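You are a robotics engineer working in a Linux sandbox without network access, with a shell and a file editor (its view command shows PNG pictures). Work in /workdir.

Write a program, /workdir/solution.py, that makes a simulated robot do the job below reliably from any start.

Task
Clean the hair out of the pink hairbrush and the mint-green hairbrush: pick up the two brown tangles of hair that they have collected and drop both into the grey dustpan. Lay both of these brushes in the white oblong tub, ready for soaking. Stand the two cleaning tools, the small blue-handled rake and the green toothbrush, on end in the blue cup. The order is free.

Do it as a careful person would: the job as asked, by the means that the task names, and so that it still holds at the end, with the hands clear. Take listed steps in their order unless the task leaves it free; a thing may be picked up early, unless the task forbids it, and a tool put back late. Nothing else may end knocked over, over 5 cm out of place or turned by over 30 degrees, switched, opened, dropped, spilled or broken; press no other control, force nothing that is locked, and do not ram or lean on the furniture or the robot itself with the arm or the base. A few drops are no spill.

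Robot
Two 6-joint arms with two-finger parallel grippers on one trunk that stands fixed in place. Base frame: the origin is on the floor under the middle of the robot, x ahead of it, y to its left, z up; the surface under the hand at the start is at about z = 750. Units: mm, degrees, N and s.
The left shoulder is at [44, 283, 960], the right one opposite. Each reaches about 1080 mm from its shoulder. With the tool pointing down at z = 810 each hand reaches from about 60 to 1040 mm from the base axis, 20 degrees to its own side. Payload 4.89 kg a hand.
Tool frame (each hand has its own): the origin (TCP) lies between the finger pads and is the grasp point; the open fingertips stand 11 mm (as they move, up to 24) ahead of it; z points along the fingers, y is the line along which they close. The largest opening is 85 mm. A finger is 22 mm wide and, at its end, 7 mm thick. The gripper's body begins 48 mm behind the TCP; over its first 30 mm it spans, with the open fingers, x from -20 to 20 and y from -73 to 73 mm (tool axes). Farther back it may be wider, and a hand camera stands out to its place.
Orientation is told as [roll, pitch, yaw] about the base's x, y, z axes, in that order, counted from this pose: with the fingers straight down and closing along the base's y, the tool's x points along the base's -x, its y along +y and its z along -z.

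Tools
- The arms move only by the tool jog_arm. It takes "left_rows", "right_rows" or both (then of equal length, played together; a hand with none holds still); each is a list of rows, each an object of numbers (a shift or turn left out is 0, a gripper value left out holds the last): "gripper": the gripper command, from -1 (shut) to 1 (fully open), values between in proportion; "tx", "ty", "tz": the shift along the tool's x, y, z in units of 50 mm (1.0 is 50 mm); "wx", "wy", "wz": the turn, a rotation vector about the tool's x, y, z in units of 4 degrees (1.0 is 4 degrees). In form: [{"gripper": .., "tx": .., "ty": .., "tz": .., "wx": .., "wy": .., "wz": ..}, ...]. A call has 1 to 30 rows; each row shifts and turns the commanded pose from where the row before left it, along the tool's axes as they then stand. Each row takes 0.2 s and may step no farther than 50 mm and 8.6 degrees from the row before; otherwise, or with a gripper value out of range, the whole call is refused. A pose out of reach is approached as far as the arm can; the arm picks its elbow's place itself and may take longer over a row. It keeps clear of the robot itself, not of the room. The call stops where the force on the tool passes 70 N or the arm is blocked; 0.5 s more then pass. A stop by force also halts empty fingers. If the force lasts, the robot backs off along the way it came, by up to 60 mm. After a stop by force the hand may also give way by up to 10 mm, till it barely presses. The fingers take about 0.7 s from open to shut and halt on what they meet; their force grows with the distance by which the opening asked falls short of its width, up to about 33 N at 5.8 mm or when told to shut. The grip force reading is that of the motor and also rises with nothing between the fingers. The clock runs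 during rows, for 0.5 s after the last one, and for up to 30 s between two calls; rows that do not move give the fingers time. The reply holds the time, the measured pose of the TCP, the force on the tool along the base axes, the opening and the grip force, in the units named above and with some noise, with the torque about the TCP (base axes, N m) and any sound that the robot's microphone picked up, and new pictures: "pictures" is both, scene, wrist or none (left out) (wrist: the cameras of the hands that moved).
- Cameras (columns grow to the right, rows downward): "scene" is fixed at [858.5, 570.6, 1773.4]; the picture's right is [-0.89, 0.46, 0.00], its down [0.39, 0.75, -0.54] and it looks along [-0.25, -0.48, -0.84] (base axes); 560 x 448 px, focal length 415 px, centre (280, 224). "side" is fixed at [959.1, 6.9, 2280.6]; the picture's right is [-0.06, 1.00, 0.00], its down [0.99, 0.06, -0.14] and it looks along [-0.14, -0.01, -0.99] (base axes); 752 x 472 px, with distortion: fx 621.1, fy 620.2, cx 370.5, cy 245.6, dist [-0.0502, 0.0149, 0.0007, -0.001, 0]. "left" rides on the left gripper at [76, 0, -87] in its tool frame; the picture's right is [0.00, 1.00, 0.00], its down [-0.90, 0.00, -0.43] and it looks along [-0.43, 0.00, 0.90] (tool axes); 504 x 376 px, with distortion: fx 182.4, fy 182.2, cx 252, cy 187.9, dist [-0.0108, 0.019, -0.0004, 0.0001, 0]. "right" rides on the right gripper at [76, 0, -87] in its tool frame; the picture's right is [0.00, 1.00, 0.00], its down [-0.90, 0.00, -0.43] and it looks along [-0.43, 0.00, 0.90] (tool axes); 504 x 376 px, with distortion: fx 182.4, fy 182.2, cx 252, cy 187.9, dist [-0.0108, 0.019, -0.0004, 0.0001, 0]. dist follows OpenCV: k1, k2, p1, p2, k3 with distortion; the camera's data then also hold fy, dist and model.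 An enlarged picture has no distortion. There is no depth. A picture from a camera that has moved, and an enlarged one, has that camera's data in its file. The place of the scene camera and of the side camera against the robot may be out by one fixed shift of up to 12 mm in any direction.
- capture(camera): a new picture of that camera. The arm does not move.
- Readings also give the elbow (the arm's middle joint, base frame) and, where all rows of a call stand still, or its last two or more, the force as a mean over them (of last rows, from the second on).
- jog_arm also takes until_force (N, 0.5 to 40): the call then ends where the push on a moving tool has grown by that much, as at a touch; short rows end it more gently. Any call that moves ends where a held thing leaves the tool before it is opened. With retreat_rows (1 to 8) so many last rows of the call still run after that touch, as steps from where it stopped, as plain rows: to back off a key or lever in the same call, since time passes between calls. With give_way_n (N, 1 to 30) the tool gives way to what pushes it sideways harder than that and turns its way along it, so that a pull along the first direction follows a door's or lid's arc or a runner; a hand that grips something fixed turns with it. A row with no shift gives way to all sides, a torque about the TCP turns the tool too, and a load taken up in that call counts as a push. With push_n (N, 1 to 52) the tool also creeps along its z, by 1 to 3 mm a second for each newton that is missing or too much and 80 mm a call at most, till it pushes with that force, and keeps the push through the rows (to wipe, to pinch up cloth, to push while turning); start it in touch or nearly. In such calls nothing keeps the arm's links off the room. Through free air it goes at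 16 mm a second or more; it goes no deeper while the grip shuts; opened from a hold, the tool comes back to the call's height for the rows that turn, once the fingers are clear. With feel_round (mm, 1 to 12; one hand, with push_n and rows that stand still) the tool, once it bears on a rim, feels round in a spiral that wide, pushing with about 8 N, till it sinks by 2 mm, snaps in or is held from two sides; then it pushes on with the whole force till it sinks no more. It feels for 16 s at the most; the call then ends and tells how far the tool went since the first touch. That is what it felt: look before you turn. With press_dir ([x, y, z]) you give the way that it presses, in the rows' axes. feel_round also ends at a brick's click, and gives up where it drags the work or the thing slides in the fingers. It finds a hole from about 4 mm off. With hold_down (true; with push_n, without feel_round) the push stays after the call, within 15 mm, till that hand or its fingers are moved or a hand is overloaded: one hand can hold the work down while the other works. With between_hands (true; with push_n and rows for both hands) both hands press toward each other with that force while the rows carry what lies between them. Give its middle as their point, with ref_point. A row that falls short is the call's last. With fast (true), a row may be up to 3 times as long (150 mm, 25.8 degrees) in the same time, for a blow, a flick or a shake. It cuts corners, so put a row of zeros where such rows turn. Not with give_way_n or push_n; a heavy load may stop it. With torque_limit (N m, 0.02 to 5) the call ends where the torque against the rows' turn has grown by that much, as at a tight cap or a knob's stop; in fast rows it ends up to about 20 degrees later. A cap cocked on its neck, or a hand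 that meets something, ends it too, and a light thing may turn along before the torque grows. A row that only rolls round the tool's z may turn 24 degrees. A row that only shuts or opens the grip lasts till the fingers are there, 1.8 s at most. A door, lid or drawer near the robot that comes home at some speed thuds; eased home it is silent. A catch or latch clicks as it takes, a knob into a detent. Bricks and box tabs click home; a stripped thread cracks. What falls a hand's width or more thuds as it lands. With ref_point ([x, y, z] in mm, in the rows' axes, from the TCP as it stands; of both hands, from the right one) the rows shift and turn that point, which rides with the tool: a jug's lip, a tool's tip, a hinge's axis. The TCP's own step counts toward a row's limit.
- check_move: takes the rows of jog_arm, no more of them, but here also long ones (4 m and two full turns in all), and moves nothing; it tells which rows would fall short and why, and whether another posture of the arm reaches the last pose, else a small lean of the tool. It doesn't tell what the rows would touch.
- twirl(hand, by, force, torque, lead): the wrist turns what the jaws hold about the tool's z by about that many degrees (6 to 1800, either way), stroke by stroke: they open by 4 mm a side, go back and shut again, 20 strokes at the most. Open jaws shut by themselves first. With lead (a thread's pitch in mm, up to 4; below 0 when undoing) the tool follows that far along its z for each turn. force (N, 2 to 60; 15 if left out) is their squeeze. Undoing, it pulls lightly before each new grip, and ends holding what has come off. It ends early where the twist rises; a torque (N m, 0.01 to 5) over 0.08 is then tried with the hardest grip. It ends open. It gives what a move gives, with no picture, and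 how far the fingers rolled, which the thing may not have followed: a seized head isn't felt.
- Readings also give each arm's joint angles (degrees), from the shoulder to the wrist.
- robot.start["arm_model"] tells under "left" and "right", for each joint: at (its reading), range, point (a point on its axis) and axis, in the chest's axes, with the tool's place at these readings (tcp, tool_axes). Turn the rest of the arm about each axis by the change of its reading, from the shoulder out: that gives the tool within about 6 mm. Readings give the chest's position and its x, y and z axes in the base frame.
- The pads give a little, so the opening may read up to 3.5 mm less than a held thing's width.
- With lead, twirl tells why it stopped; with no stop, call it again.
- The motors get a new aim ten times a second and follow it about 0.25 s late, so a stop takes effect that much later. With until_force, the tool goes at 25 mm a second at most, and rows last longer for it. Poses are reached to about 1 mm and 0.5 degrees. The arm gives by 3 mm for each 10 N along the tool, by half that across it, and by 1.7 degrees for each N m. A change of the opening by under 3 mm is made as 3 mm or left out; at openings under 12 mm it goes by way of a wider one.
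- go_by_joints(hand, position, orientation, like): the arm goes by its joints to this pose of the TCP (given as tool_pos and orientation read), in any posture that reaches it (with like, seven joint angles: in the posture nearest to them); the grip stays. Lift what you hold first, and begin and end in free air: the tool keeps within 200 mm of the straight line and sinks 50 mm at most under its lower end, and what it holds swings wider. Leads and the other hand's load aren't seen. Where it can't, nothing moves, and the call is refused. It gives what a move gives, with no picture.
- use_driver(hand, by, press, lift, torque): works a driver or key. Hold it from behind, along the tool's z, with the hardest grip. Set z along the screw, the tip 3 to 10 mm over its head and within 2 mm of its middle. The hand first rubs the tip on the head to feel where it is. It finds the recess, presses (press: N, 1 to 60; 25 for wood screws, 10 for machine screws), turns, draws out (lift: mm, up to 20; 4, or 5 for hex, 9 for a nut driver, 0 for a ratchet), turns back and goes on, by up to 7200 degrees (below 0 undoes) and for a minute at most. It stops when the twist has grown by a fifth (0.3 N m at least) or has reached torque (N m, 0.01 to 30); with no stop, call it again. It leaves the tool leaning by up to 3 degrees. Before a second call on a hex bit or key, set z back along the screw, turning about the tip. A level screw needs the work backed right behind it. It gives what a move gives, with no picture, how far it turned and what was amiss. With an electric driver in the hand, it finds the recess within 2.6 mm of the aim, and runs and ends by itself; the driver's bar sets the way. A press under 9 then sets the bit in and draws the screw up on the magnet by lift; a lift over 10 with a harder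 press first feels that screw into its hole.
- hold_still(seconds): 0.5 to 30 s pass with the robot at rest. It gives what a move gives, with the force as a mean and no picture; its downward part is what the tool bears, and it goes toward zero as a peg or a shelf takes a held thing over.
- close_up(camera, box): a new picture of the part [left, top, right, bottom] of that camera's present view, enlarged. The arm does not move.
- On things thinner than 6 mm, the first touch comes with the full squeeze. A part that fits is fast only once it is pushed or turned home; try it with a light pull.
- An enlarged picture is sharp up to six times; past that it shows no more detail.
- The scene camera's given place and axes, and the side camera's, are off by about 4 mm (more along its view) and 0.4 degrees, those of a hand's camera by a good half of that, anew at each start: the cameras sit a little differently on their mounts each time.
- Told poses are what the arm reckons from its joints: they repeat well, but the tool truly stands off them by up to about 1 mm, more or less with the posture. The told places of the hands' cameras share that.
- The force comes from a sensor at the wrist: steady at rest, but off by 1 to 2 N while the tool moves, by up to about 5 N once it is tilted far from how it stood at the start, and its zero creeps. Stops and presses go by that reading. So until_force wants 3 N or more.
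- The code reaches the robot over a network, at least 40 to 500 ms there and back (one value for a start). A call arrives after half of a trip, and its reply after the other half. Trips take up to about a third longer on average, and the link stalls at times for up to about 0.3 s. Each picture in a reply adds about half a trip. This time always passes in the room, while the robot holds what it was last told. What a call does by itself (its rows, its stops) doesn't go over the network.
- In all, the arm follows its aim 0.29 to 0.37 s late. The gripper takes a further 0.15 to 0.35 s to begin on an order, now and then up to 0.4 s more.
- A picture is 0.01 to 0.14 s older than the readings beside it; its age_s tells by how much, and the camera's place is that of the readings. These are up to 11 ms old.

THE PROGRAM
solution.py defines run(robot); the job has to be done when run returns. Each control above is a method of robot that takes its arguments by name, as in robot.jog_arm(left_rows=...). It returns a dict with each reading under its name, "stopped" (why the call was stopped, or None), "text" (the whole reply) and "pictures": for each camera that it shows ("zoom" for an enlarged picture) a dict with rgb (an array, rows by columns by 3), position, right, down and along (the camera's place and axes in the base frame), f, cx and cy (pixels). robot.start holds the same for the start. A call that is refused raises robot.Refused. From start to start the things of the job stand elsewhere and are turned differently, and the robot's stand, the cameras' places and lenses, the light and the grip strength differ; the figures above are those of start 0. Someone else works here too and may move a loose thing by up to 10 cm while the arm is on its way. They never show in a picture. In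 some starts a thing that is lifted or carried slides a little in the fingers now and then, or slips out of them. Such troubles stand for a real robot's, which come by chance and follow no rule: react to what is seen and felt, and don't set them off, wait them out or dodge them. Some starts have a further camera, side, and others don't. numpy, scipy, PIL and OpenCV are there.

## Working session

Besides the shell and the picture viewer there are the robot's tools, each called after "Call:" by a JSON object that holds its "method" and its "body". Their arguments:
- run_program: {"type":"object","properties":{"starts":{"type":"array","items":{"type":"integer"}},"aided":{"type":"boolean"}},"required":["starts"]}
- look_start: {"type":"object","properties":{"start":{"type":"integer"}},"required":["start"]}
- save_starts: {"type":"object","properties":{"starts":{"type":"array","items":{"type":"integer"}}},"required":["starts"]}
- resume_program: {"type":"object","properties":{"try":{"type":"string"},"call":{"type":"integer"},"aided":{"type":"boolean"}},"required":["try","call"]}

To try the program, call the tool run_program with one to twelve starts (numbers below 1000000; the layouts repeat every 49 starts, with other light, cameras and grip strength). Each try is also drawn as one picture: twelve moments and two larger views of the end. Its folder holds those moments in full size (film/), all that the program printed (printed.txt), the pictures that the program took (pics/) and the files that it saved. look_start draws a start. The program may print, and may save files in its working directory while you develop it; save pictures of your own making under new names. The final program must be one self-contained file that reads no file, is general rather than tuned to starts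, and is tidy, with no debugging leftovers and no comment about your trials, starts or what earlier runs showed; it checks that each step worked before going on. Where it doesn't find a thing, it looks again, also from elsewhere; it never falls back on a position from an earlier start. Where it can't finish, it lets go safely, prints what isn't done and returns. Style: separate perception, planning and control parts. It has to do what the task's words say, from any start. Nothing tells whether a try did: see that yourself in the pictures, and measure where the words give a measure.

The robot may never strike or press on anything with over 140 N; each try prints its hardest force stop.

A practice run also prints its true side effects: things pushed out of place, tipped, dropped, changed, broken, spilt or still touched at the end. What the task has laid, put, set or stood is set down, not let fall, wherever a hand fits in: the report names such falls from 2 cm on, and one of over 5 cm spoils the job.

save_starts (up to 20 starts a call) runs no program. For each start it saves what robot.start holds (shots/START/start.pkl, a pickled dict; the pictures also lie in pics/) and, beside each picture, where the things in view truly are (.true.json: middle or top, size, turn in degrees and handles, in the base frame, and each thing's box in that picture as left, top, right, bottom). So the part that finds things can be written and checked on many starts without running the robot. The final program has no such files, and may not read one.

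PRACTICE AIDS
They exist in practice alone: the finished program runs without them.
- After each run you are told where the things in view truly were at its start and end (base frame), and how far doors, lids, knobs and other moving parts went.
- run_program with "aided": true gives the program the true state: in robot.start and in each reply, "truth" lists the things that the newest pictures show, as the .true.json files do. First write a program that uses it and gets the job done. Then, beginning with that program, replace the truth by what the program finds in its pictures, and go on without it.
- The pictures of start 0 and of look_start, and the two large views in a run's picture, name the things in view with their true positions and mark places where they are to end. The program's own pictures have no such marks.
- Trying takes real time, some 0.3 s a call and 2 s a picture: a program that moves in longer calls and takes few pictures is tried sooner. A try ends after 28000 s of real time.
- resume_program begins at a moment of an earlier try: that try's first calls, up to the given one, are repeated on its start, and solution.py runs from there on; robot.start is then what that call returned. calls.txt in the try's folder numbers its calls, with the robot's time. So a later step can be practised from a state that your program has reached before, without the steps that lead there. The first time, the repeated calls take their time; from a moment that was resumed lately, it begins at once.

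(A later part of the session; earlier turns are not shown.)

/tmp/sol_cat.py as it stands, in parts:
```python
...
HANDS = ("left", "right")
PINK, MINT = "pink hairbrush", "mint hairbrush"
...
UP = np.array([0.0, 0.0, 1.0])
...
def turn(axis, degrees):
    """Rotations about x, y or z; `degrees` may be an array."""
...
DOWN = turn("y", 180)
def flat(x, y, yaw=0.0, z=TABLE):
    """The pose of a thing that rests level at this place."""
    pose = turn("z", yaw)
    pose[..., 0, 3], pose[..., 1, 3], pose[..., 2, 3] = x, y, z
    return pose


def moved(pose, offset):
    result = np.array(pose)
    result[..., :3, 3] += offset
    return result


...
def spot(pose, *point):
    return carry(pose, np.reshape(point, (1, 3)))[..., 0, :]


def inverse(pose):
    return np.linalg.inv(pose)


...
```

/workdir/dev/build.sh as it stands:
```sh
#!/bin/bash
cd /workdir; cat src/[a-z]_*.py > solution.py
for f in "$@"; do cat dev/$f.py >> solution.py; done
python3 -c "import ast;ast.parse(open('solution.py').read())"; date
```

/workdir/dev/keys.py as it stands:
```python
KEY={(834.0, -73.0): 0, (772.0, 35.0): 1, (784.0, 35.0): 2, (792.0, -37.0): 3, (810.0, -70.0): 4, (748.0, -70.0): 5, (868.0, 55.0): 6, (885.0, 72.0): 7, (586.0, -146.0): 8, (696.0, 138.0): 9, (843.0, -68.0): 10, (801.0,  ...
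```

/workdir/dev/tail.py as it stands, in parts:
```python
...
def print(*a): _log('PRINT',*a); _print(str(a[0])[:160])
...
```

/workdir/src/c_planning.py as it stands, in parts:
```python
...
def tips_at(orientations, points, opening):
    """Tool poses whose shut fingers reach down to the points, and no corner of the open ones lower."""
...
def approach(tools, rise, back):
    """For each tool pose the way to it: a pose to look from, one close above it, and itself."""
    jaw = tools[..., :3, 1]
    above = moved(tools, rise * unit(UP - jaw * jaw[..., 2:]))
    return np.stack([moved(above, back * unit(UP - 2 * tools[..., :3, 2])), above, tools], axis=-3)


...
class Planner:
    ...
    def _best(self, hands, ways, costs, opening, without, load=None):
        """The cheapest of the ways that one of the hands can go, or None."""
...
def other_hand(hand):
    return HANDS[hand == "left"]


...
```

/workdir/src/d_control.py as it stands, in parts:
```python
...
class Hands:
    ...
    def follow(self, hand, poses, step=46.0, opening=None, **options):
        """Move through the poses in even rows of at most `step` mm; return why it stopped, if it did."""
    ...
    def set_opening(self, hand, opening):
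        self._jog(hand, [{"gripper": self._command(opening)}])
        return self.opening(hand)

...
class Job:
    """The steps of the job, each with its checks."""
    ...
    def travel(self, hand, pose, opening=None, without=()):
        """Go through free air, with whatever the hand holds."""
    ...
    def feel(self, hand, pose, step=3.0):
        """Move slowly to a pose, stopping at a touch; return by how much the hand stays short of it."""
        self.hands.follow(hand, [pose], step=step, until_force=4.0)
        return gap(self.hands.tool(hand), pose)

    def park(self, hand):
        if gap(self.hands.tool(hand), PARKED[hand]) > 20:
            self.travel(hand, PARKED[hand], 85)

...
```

Call:
{"method": "run_program", "body": {"starts": [2,4,5,11,16,17,18,19,20,21,30,33], "aided": true}}

```text
start 2: the program ran to its end; ended at 15 s after 9 calls; force stops 0; side effects: hair pink long is still touched; picture: runs/008_start2/film.png
truly, at the start (base frame, mm): round hair tangle middle [860.0, -234.0, 781.0]; dustpan middle [418.0, -332.0, 782.0], turned 1.0 degrees; long hair tangle middle [808.0, -55.0, 794.0]; pink hairbrush middle [770.0, -256.0, 764.0], turned 12.0 degrees; soaking tub top [480.0, -43.0, 753.0], turned -29.0 degrees; mint hairbrush middle [834.0, -73.0, 764.0], turned 156.0 degrees; brush-cleaning rake middle [505.0, 271.0, 757.0], turned -96.0 degrees; plastic cup middle [774.0, -378.0, 800.0], turned -80.0 degrees; old toothbrush middle [348.0, 204.0, 758.0], turned 34.0 degrees; soaking tub middle [480.0, -43.0, 787.0], turned -29.0 degrees
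truly, at the end (base frame, mm): round hair tangle middle [860.0, -234.0, 781.0]; dustpan middle [418.0, -332.0, 782.0], turned 1.0 degrees; long hair tangle middle [802.0, -52.0, 855.0]; pink hairbrush middle [770.0, -256.0, 764.0], turned 12.0 degrees; soaking tub top [480.0, -43.0, 753.0], turned -29.0 degrees; mint hairbrush middle [837.0, -67.0, 764.0], turned 155.0 degrees; brush-cleaning rake middle [505.0, 271.0, 757.0], turned -96.0 degrees; plastic cup middle [774.0, -378.0, 800.0], turned -80.0 degrees; old toothbrush middle [348.0, 204.0, 758.0], turned 34.0 degrees; soaking tub middle [480.0, -43.0, 787.0], turned -29.0 degrees
(0, 785, 5) tilt 0 1.2 ((765.0, 7), [38.0, -6.0, 45.0]) ((764.0, 0), [37.0, -7.0, 65.0]) ((764.0, 0), [38.0, -6.0, 105.0])

start 4: the program ran to its end; ended at 13 s after 9 calls; force stops 0; side effects: hair pink long is still touched; picture: runs/008_start4/film.png
truly, at the start (base frame, mm): round hair tangle middle [663.0, -370.0, 781.0]; dustpan middle [380.0, -12.0, 782.0], turned -90.0 degrees; long hair tangle middle [774.0, 67.0, 794.0]; pink hairbrush middle [696.0, -284.0, 764.0], turned -112.0 degrees; soaking tub top [691.0, 301.0, 753.0], turned -180.0 degrees; mint hairbrush middle [772.0, 35.0, 764.0], turned 97.0 degrees; brush-cleaning rake middle [293.0, 280.0, 757.0], turned 10.0 degrees; plastic cup middle [497.0, -251.0, 800.0], turned 128.0 degrees; old toothbrush middle [302.0, 209.0, 758.0], turned -174.0 degrees; soaking tub middle [691.0, 301.0, 787.0], turned -180.0 degrees
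truly, at the end (base frame, mm): round hair tangle middle [663.0, -370.0, 781.0]; dustpan middle [380.0, -12.0, 782.0], turned -90.0 degrees; long hair tangle middle [773.0, 74.0, 853.0]; pink hairbrush middle [696.0, -284.0, 764.0], turned -112.0 degrees; soaking tub top [691.0, 301.0, 753.0], turned -180.0 degrees; mint hairbrush middle [781.0, 37.0, 764.0], turned 93.0 degrees; brush-cleaning rake middle [293.0, 280.0, 757.0], turned 10.0 degrees; plastic cup middle [497.0, -251.0, 800.0], turned 128.0 degrees; old toothbrush middle [302.0, 209.0, 758.0], turned -174.0 degrees; soaking tub middle [691.0, 301.0, 787.0], turned -180.0 degrees
truly, parts that move: top right table drawer slides from 0 (shut) to 344 (open) mm: 0 at the start, 0 to 0 on the way, 0 at the end
(0, 785, 20) tilt 0 1.3 ((765.0, 5), [38.0, -5.0, 44.0]) ((764.0, 0), [38.0, -7.0, 63.0]) ((764.0, 0), [39.0, -6.0, 103.0])

start 5: the program ran to its end; ended at 14 s after 9 calls; force stops 0; side effects: hair pink long is still touched; picture: runs/008_start5/film.png
truly, at the start (base frame, mm): round hair tangle middle [851.0, -209.0, 781.0]; dustpan middle [370.0, -288.0, 782.0], turned -62.0 degrees; long hair tangle middle [788.0, 3.0, 794.0]; pink hairbrush middle [848.0, -301.0, 764.0], turned 87.0 degrees; soaking tub top [540.0, 295.0, 753.0], turned -95.0 degrees; mint hairbrush middle [784.0, 35.0, 764.0], turned -73.0 degrees; brush-cleaning rake middle [319.0, -14.0, 757.0], turned -16.0 degrees; plastic cup middle [649.0, -323.0, 800.0], turned -9.0 degrees; old toothbrush middle [276.0, 212.0, 758.0], turned 8.0 degrees; soaking tub middle [540.0, 295.0, 787.0], turned -95.0 degrees
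truly, at the end (base frame, mm): round hair tangle middle [851.0, -209.0, 781.0]; dustpan middle [370.0, -288.0, 782.0], turned -62.0 degrees; long hair tangle middle [789.0, 1.0, 853.0]; pink hairbrush middle [848.0, -301.0, 764.0], turned 87.0 degrees; soaking tub top [540.0, 295.0, 753.0], turned -95.0 degrees; mint hairbrush middle [775.0, 49.0, 797.0], turned -73.0 degrees; brush-cleaning rake middle [319.0, -14.0, 757.0], turned -16.0 degrees; plastic cup middle [649.0, -323.0, 800.0], turned -9.0 degrees; old toothbrush middle [276.0, 212.0, 758.0], turned 8.0 degrees; soaking tub middle [540.0, 295.0, 787.0], turned -95.0 degrees
(0, 791, 5) tilt 0 1.0 ((764.0, 0), [32.0, -4.0, 44.0]) ((772.0, 5), [34.0, -5.0, 63.0]) ((798.0, 19), [34.0, -5.0, 103.0])

start 11: the program ran to its end; ended at 13 s after 9 calls; force stops 0; side effects: hair pink long is still touched; picture: runs/008_start11/film.png
truly, at the start (base frame, mm): round hair tangle middle [959.0, -140.0, 781.0]; dustpan middle [419.0, -228.0, 782.0], turned 71.0 degrees; long hair tangle middle [823.0, -42.0, 794.0]; pink hairbrush middle [868.0, -157.0, 764.0], turned 10.0 degrees; soaking tub top [693.0, 170.0, 753.0], turned -66.0 degrees; mint hairbrush middle [792.0, -37.0, 764.0], turned 1.0 degrees; brush-cleaning rake middle [453.0, 350.0, 757.0], turned -140.0 degrees; plastic cup middle [787.0, -332.0, 800.0], turned -149.0 degrees; old toothbrush middle [330.0, 145.0, 758.0], turned 0.0 degrees; soaking tub middle [693.0, 170.0, 787.0], turned -66.0 degrees
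truly, at the end (base frame, mm): round hair tangle middle [959.0, -140.0, 781.0]; dustpan middle [419.0, -228.0, 782.0], turned 71.0 degrees; long hair tangle middle [825.0, -41.0, 853.0]; pink hairbrush middle [868.0, -157.0, 764.0], turned 10.0 degrees; soaking tub top [693.0, 170.0, 753.0], turned -66.0 degrees; mint hairbrush middle [788.0, -41.0, 800.0], turned 0.0 degrees; brush-cleaning rake middle [453.0, 350.0, 757.0], turned -140.0 degrees; plastic cup middle [787.0, -332.0, 800.0], turned -149.0 degrees; old toothbrush middle [330.0, 145.0, 758.0], turned 0.0 degrees; soaking tub middle [693.0, 170.0, 787.0], turned -66.0 degrees
truly, parts that move: top right table drawer slides from 0 (shut) to 344 (open) mm: 0 at the start, 0 to 0 on the way, 0 at the end
(0, 791, 20) tilt 0 0.8 ((764.0, 1), [32.0, -5.0, 44.0]) ((772.0, 4), [32.0, -5.0, 62.0]) ((800.0, 20), [33.0, -5.0, 103.0])

start 16: the program ran to its end; ended at 15 s after 9 calls; force stops 0; side effects: hair pink long is still touched; picture: runs/008_start16/film.png
truly, at the start (base frame, mm): round hair tangle middle [863.0, -266.0, 781.0]; dustpan middle [500.0, -218.0, 782.0], turned -88.0 degrees; long hair tangle middle [825.0, -98.0, 794.0]; pink hairbrush middle [771.0, -269.0, 764.0], turned 1.0 degrees; soaking tub top [582.0, 121.0, 753.0], turned 74.0 degrees; mint hairbrush middle [810.0, -70.0, 764.0], turned -53.0 degrees; brush-cleaning rake middle [369.0, 322.0, 757.0], turned -70.0 degrees; plastic cup middle [986.0, -360.0, 800.0], turned 87.0 degrees; old toothbrush middle [341.0, 113.0, 758.0], turned 69.0 degrees; soaking tub middle [582.0, 121.0, 787.0], turned 74.0 degrees
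truly, at the end (base frame, mm): round hair tangle middle [863.0, -266.0, 781.0]; dustpan middle [500.0, -218.0, 782.0], turned -88.0 degrees; long hair tangle middle [826.0, -101.0, 854.0]; pink hairbrush middle [771.0, -269.0, 764.0], turned 1.0 degrees; soaking tub top [582.0, 121.0, 753.0], turned 74.0 degrees; mint hairbrush middle [809.0, -75.0, 764.0], turned -54.0 degrees; brush-cleaning rake middle [369.0, 322.0, 757.0], turned -70.0 degrees; plastic cup middle [986.0, -360.0, 800.0], turned 87.0 degrees; old toothbrush middle [341.0, 113.0, 758.0], turned 69.0 degrees; soaking tub middle [582.0, 121.0, 787.0], turned 74.0 degrees; top right table drawer middle [506.0, -194.0, 619.0], slid to 0.0 (shut 0.0, open 344.0)
truly, parts that move: top right table drawer slides from 0 (shut) to 344 (open) mm: 0 at the start, 0 to 0 on the way, 0 at the end
(-30, 785, 5) tilt 0 0.8 ((765.0, 6), [34.0, -5.0, 45.0]) ((775.0, 6), [33.0, -6.0, 63.0]) ((764.0, 0), [34.0, -6.0, 104.0])

start 17: the program ran to its end; ended at 16 s after 9 calls; force stops 0; side effects: hair pink long is still touched; picture: runs/008_start17/film.png
truly, at the start (base frame, mm): round hair tangle middle [947.0, 22.0, 781.0]; dustpan middle [430.0, -62.0, 782.0], turned -90.0 degrees; long hair tangle middle [780.0, -74.0, 794.0]; pink hairbrush middle [949.0, -70.0, 764.0], turned 90.0 degrees; soaking tub top [753.0, 155.0, 753.0], turned 82.0 degrees; mint hairbrush middle [748.0, -70.0, 764.0], turned 5.0 degrees; brush-cleaning rake middle [346.0, 221.0, 757.0], turned -3.0 degrees; plastic cup middle [734.0, -262.0, 800.0], turned 98.0 degrees; old toothbrush middle [495.0, 251.0, 758.0], turned -47.0 degrees; soaking tub middle [753.0, 155.0, 787.0], turned 82.0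 degrees
truly, at the end (base frame, mm): round hair tangle middle [947.0, 22.0, 781.0]; dustpan middle [430.0, -62.0, 782.0], turned -90.0 degrees; long hair tangle middle [777.0, -76.0, 848.0]; pink hairbrush middle [949.0, -70.0, 764.0], turned 90.0 degrees; soaking tub top [753.0, 155.0, 753.0], turned 82.0 degrees; mint hairbrush middle [745.0, -73.0, 799.0], turned 3.0 degrees; brush-cleaning rake middle [346.0, 221.0, 757.0], turned -3.0 degrees; plastic cup middle [734.0, -262.0, 800.0], turned 98.0 degrees; old toothbrush middle [495.0, 251.0, 758.0], turned -47.0 degrees; soaking tub middle [753.0, 155.0, 787.0], turned 82.0 degrees; top right table drawer middle [456.0, -144.0, 619.0], slid to 0.0 (shut 0.0, open 344.0)
truly, parts that move: top right table drawer slides from 0 (shut) to 344 (open) mm: 0 at the start, 0 to 0 on the way, 0 at the end
(30, 785, 5) tilt 0 1.2 ((765.0, 4), [29.0, -9.0, 40.0]) ((771.0, 4), [28.0, -9.0, 58.0]) ((799.0, 20), [28.0, -9.0, 98.0])

start 18: the program ran to its end; ended at 17 s after 9 calls; force stops 0; side effects: hair pink long is still touched; picture: runs/008_start18/film.png
truly, at the start (base frame, mm): round hair tangle middle [793.0, -269.0, 781.0]; dustpan middle [614.0, -253.0, 782.0], turned 92.0 degrees; long hair tangle middle [839.0, 66.0, 794.0]; pink hairbrush middle [859.0, -334.0, 764.0], turned 135.0 degrees; soaking tub top [937.0, 230.0, 753.0], turned -177.0 degrees; mint hairbrush middle [868.0, 55.0, 764.0], turned 170.0 degrees; brush-cleaning rake middle [596.0, 334.0, 757.0], turned -44.0 degrees; plastic cup middle [1118.0, -319.0, 800.0], turned 80.0 degrees; old toothbrush middle [500.0, 156.0, 758.0], turned -89.0 degrees
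truly, at the end (base frame, mm): round hair tangle middle [793.0, -269.0, 781.0]; dustpan middle [614.0, -253.0, 782.0], turned 92.0 degrees; long hair tangle middle [838.0, 66.0, 854.0]; pink hairbrush middle [859.0, -334.0, 764.0], turned 135.0 degrees; soaking tub top [937.0, 230.0, 753.0], turned -177.0 degrees; mint hairbrush middle [874.0, 53.0, 801.0], turned 168.0 degrees; brush-cleaning rake middle [596.0, 334.0, 757.0], turned -44.0 degrees; plastic cup middle [1118.0, -319.0, 800.0], turned 80.0 degrees; old toothbrush middle [500.0, 156.0, 758.0], turned -89.0 degrees; soaking tub middle [937.0, 230.0, 787.0], turned -177.0 degrees; top right table drawer middle [656.0, -144.0, 619.0], slid to 0.0 (shut 0.0, open 344.0); centre table drawer middle [656.0, 295.0, 618.0], slid to 0.0 (shut 0.0, open 344.0)
truly, parts that move: top right table drawer slides from 0 (shut) to 344 (open) mm: 0 at the start, 0 to 0 on the way, 0 at the end; centre table drawer slides from 0 (shut) to 344 (open) mm: 0 at the start, 0 to 0 on the way, 0 at the end
(60, 785, 5) tilt 0 0.8 ((764.0, 0), [31.0, -6.0, 44.0]) ((774.0, 6), [31.0, -5.0, 63.0]) ((801.0, 21), [31.0, -6.0, 104.0])

start 19: the program ran to its end; ended at 17 s after 9 calls; force stops 0; side effects: hair pink long is still touched; picture: runs/008_start19/film.png
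truly, at the start (base frame, mm): round hair tangle middle [808.0, -234.0, 781.0]; dustpan middle [543.0, -104.0, 782.0], turned 101.0 degrees; long hair tangle middle [858.0, 87.0, 794.0]; pink hairbrush middle [899.0, -248.0, 764.0], turned 170.0 degrees; soaking tub top [938.0, 405.0, 753.0], turned 46.0 degrees; mint hairbrush middle [885.0, 72.0, 764.0], turned 162.0 degrees; brush-cleaning rake middle [558.0, 410.0, 757.0], turned 101.0 degrees; plastic cup middle [1071.0, -243.0, 800.0], turned 85.0 degrees; old toothbrush middle [480.0, 195.0, 758.0], turned 0.0 degrees
truly, at the end (base frame, mm): round hair tangle middle [808.0, -234.0, 781.0]; dustpan middle [543.0, -104.0, 782.0], turned 101.0 degrees; long hair tangle middle [857.0, 88.0, 856.0]; pink hairbrush middle [899.0, -248.0, 764.0], turned 170.0 degrees; soaking tub top [938.0, 405.0, 753.0], turned 46.0 degrees; mint hairbrush middle [882.0, 72.0, 764.0], turned 167.0 degrees; brush-cleaning rake middle [558.0, 410.0, 757.0], turned 101.0 degrees; plastic cup middle [1071.0, -243.0, 800.0], turned 85.0 degrees; old toothbrush middle [480.0, 195.0, 758.0], turned 0.0 degrees; soaking tub middle [938.0, 405.0, 787.0], turned 46.0 degrees; top right table drawer middle [606.0, -94.0, 619.0], slid to 0.0 (shut 0.0, open 344.0)
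truly, parts that move: top right table drawer slides from 0 (shut) to 344 (open) mm: 0 at the start, 0 to 0 on the way, 0 at the end; centre table drawer slides from 0 (shut) to 344 (open) mm: 0 at the start, 0 to 0 on the way, 0 at the end
(-60, 785, 5) tilt 0 0.9 ((764.0, 0), [31.0, -6.0, 44.0]) ((777.0, 7), [31.0, -8.0, 65.0]) ((764.0, 0), [32.0, -7.0, 106.0])

start 20: the program ran to its end; ended at 18 s after 9 calls; force stops 0; side effects: hair pink long is still touched; picture: runs/008_start20/film.png
truly, at the start (base frame, mm): round hair tangle middle [828.0, -121.0, 781.0]; dustpan middle [413.0, -176.0, 782.0], turned -92.0 degrees; long hair tangle middle [590.0, -116.0, 794.0]; pink hairbrush middle [839.0, -213.0, 764.0], turned 96.0 degrees; soaking tub top [639.0, 321.0, 753.0], turned 105.0 degrees; mint hairbrush middle [586.0, -146.0, 764.0], turned 94.0 degrees; brush-cleaning rake middle [430.0, 279.0, 757.0], turned 176.0 degrees; plastic cup middle [707.0, -398.0, 800.0], turned 140.0 degrees; old toothbrush middle [308.0, 313.0, 758.0], turned 75.0 degrees; soaking tub middle [639.0, 321.0, 787.0], turned 105.0 degrees
truly, at the end (base frame, mm): round hair tangle middle [828.0, -121.0, 781.0]; dustpan middle [413.0, -176.0, 782.0], turned -92.0 degrees; long hair tangle middle [588.0, -117.0, 854.0]; pink hairbrush middle [839.0, -213.0, 764.0], turned 96.0 degrees; soaking tub top [639.0, 321.0, 753.0], turned 105.0 degrees; mint hairbrush middle [586.0, -164.0, 800.0], turned 95.0 degrees; brush-cleaning rake middle [430.0, 279.0, 757.0], turned 176.0 degrees; plastic cup middle [707.0, -398.0, 800.0], turned 140.0 degrees; old toothbrush middle [308.0, 313.0, 758.0], turned 75.0 degrees; top right table drawer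 middle [406.0, -194.0, 619.0], slid to 0.0 (shut 0.0, open 344.0)
truly, parts that move: top right table drawer slides from 0 (shut) to 344 (open) mm: 0 at the start, 0 to 0 on the way, 0 at the end
(90, 785, 5) tilt 0 0.6 ((764.0, 0), [31.0, -5.0, 45.0]) ((774.0, 6), [30.0, -4.0, 63.0]) ((800.0, 20), [29.0, -4.0, 104.0])

start 21: the program ran to its end; ended at 14 s after 9 calls; force stops 0; side effects: hair pink long is still touched; picture: runs/008_start21/film.png
truly, at the start (base frame, mm): round hair tangle middle [683.0, -275.0, 781.0]; dustpan middle [418.0, -238.0, 782.0], turned 98.0 degrees; long hair tangle middle [665.0, 145.0, 794.0]; pink hairbrush middle [677.0, -367.0, 764.0], turned 85.0 degrees; soaking tub top [742.0, 264.0, 753.0], turned -1.0 degrees; mint hairbrush middle [696.0, 138.0, 764.0], turned 178.0 degrees; brush-cleaning rake middle [526.0, 264.0, 757.0], turned 139.0 degrees; plastic cup middle [906.0, -218.0, 800.0], turned -7.0 degrees; old toothbrush middle [335.0, 267.0, 758.0], turned 0.0 degrees; soaking tub middle [742.0, 264.0, 787.0], turned -1.0 degrees
truly, at the end (base frame, mm): round hair tangle middle [683.0, -275.0, 781.0]; dustpan middle [418.0, -238.0, 782.0], turned 98.0 degrees; long hair tangle middle [658.0, 145.0, 855.0]; pink hairbrush middle [677.0, -367.0, 764.0], turned 85.0 degrees; soaking tub top [742.0, 264.0, 753.0], turned -1.0 degrees; mint hairbrush middle [696.0, 138.0, 764.0], turned 178.0 degrees; brush-cleaning rake middle [526.0, 264.0, 757.0], turned 139.0 degrees; plastic cup middle [906.0, -218.0, 800.0], turned -7.0 degrees; old toothbrush middle [335.0, 267.0, 758.0], turned 0.0 degrees; soaking tub middle [742.0, 264.0, 787.0], turned -1.0 degrees; top right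 table drawer middle [456.0, -144.0, 619.0], slid to 0.0 (shut 0.0, open 344.0)
truly, parts that move: top right table drawer slides from 0 (shut) to 344 (open) mm: 0 at the start, 0 to 0 on the way, 0 at the end
(0, 780, 5) tilt 0 0.8 ((765.0, 8), [38.0, -5.0, 45.0]) ((764.0, 0), [38.0, -6.0, 64.0]) ((764.0, 0), [38.0, -7.0, 105.0])

start 30: the program ran to its end; ended at 16 s after 9 calls; force stops 0; side effects: hair pink long is still touched; picture: runs/008_start30/film.png
truly, at the start (base frame, mm): round hair tangle middle [817.0, -464.0, 781.0]; dustpan middle [341.0, -248.0, 782.0], turned 84.0 degrees; long hair tangle middle [860.0, -95.0, 794.0]; pink hairbrush middle [791.0, -375.0, 764.0], turned -75.0 degrees; soaking tub top [691.0, 199.0, 753.0], turned 117.0 degrees; mint hairbrush middle [843.0, -68.0, 764.0], turned -46.0 degrees; brush-cleaning rake middle [468.0, 328.0, 757.0], turned -109.0 degrees; plastic cup middle [603.0, -245.0, 800.0], turned -128.0 degrees; old toothbrush middle [387.0, 127.0, 758.0], turned -76.0 degrees
truly, at the end (base frame, mm): round hair tangle middle [817.0, -464.0, 781.0]; dustpan middle [341.0, -248.0, 782.0], turned 84.0 degrees; long hair tangle middle [861.0, -95.0, 851.0]; pink hairbrush middle [791.0, -375.0, 764.0], turned -75.0 degrees; soaking tub top [691.0, 199.0, 753.0], turned 117.0 degrees; mint hairbrush middle [828.0, -59.0, 796.0], turned -46.0 degrees; brush-cleaning rake middle [468.0, 328.0, 757.0], turned -109.0 degrees; plastic cup middle [603.0, -245.0, 800.0], turned -128.0 degrees; old toothbrush middle [387.0, 127.0, 758.0], turned -76.0 degrees; soaking tub middle [691.0, 199.0, 787.0], turned 117.0 degrees; sponge middle [550.0, 650.0, 766.0]; spray bottle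 trigger middle [704.0, 895.0, 975.0], turned to -0.0 degrees (shut 0.0, open 20.0)
truly, parts that move: spray bottle trigger turns from 0 (shut) to 20 (open) degrees: -0 at the start, -0 to -0 on the way, -0 at the end
(0, 797, 5) tilt 0 0.4 ((764.0, 0), [32.0, -4.0, 44.0]) ((771.0, 4), [31.0, -7.0, 61.0]) ((797.0, 18), [32.0, -6.0, 101.0])

start 33: the program ran to its end; ended at 16 s after 9 calls; force stops 0; side effects: hair pink long is still touched; picture: runs/008_start33/film.png
truly, at the start (base frame, mm): round hair tangle middle [1039.0, 80.0, 781.0]; dustpan middle [530.0, -12.0, 782.0], turned -90.0 degrees; long hair tangle middle [830.0, -3.0, 794.0]; pink hairbrush middle [1007.0, -6.0, 764.0], turned 69.0 degrees; soaking tub top [851.0, 380.0, 753.0], turned -35.0 degrees; mint hairbrush middle [801.0, 7.0, 764.0], turned -8.0 degrees; brush-cleaning rake middle [558.0, 411.0, 757.0], turned 132.0 degrees; plastic cup middle [742.0, -267.0, 800.0], turned -76.0 degrees; old toothbrush middle [419.0, 398.0, 758.0], turned 27.0 degrees
truly, at the end (base frame, mm): round hair tangle middle [1039.0, 80.0, 781.0]; dustpan middle [530.0, -12.0, 782.0], turned -90.0 degrees; long hair tangle middle [829.0, -4.0, 852.0]; pink hairbrush middle [1007.0, -6.0, 764.0], turned 69.0 degrees; soaking tub top [851.0, 380.0, 753.0], turned -35.0 degrees; mint hairbrush middle [799.0, 6.0, 801.0], turned -9.0 degrees; brush-cleaning rake middle [558.0, 411.0, 757.0], turned 132.0 degrees; plastic cup middle [742.0, -267.0, 800.0], turned -76.0 degrees; old toothbrush middle [419.0, 398.0, 758.0], turned 27.0 degrees; top right table drawer middle [556.0, -94.0, 619.0], slid to 0.0 (shut 0.0, open 344.0); soaking tub middle [851.0, 380.0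, 787.0], turned -35.0 degrees
truly, parts that move: top right table drawer slides from 0 (shut) to 344 (open) mm: 0 at the start, 0 to 0 on the way, 0 at the end
(60, 793, 5) tilt 0 0.7 ((764.0, 0), [30.0, -7.0, 43.0]) ((773.0, 5), [29.0, -7.0, 62.0]) ((800.0, 20), [29.0, -7.0, 101.0])
```

```bash
cd /workdir; cat > dev/exp1.py <<'E'

# rel, z, dx, dy, roll, pitch (brush frame)
LONG=[(-8,779.5,4,0,0,0),(-8,779.5,-4,0,0,0),(-8,779.5,0,5,0,0),(-8,779.5,0,-4,0,0),(-8,779.5,0,0,12,0),(-8,779.5,0,0,-12,0),(-8,779.5,0,0,0,20),(-8,779.5,0,0,0,10),(-25,779.5,0,0,0,0),(12,779.5,0,0,0,0),(-8,779.5,0,0,0,-20),(-8,776,0,0,0,0)]
ROUND=[(0,776,0,0,0,0),(0,773,0,0,0,0),(90,776,0,0,0,0),(0,776,0,0,0,-20),(0,776,4,3,0,-10),(90,776,0,0,20,0),(45,778.5,0,0,0,0),(0,776,-5,0,0,0),(0,776,0,0,12,0),(90,778.5,0,0,0,0),(0,778.5,4,0,0,0),(70,776,0,0,25,0)]
def run(robot):
    T={t['name']:t for t in robot.start['truth']}
    i=min(KEY.items(),key=lambda k:np.hypot(*np.subtract(k[0],T[MINT]['centre'][:2])))[1]
    j=Job(robot);H=j.hands
    for N,G,par in((MINT,'long hair tangle',LONG[i]),(PINK,'round hair tangle',ROUND[i])):
        rel,z,dx,dy,roll,pitch=par
        B=flat(*T[N]['centre'][:2],T[N]['yaw']);c=np.array(T[G]['centre'])+B[:3,:3]@[dx,dy,0]
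        tools=tips_at(turn('z',T[N]['yaw'])@turn('x',roll)@turn('y',pitch)@turn('z',rel+np.array([0,180]))@DOWN,np.array([c[0],c[1],z]),0)
        j.scene.counter=flat({3:590,5:592,11:698,2:544,8:540}.get(i,800),0)
        w=j.planner._best(HANDS,approach(tools,40,10),np.zeros(2),54,())
        if not w: print(par,'no way'); continue
        j.park(other_hand(w.hand));j.travel(w.hand,w.above,54)
        def F():
            H.reading=robot.hold_still(seconds=1.0);return H.reading[w.hand+'_wrist_force'][2]
        f=[F(),F()]
        short=j.feel(w.hand,w.touch,4.5)
        def tr():
            r=robot.capture(camera=w.hand);t={t['name']:t for t in r['truth']}
            b=t.get(N);g=t.get(G)
            return (b and (b['centre'][2],b['tilt']),g and spot(inverse(B),g['centre']).round().astype(int).tolist())
        width=H.set_opening(w.hand,0)
        H.follow(w.hand,[w.above],step=10);f+=[F(),F()];c=tr()
        print(par,width,c,f)
        H.follow(w.hand,[moved(w.above,B[:3,1]*60)],step=20);H.set_opening(w.hand,54);H.follow(w.hand,[moved(w.above,B[:3,1]*60+40*UP-[30,0,0])],step=20)
E
dev/build.sh keys exp1
```

```text
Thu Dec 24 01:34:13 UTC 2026
```

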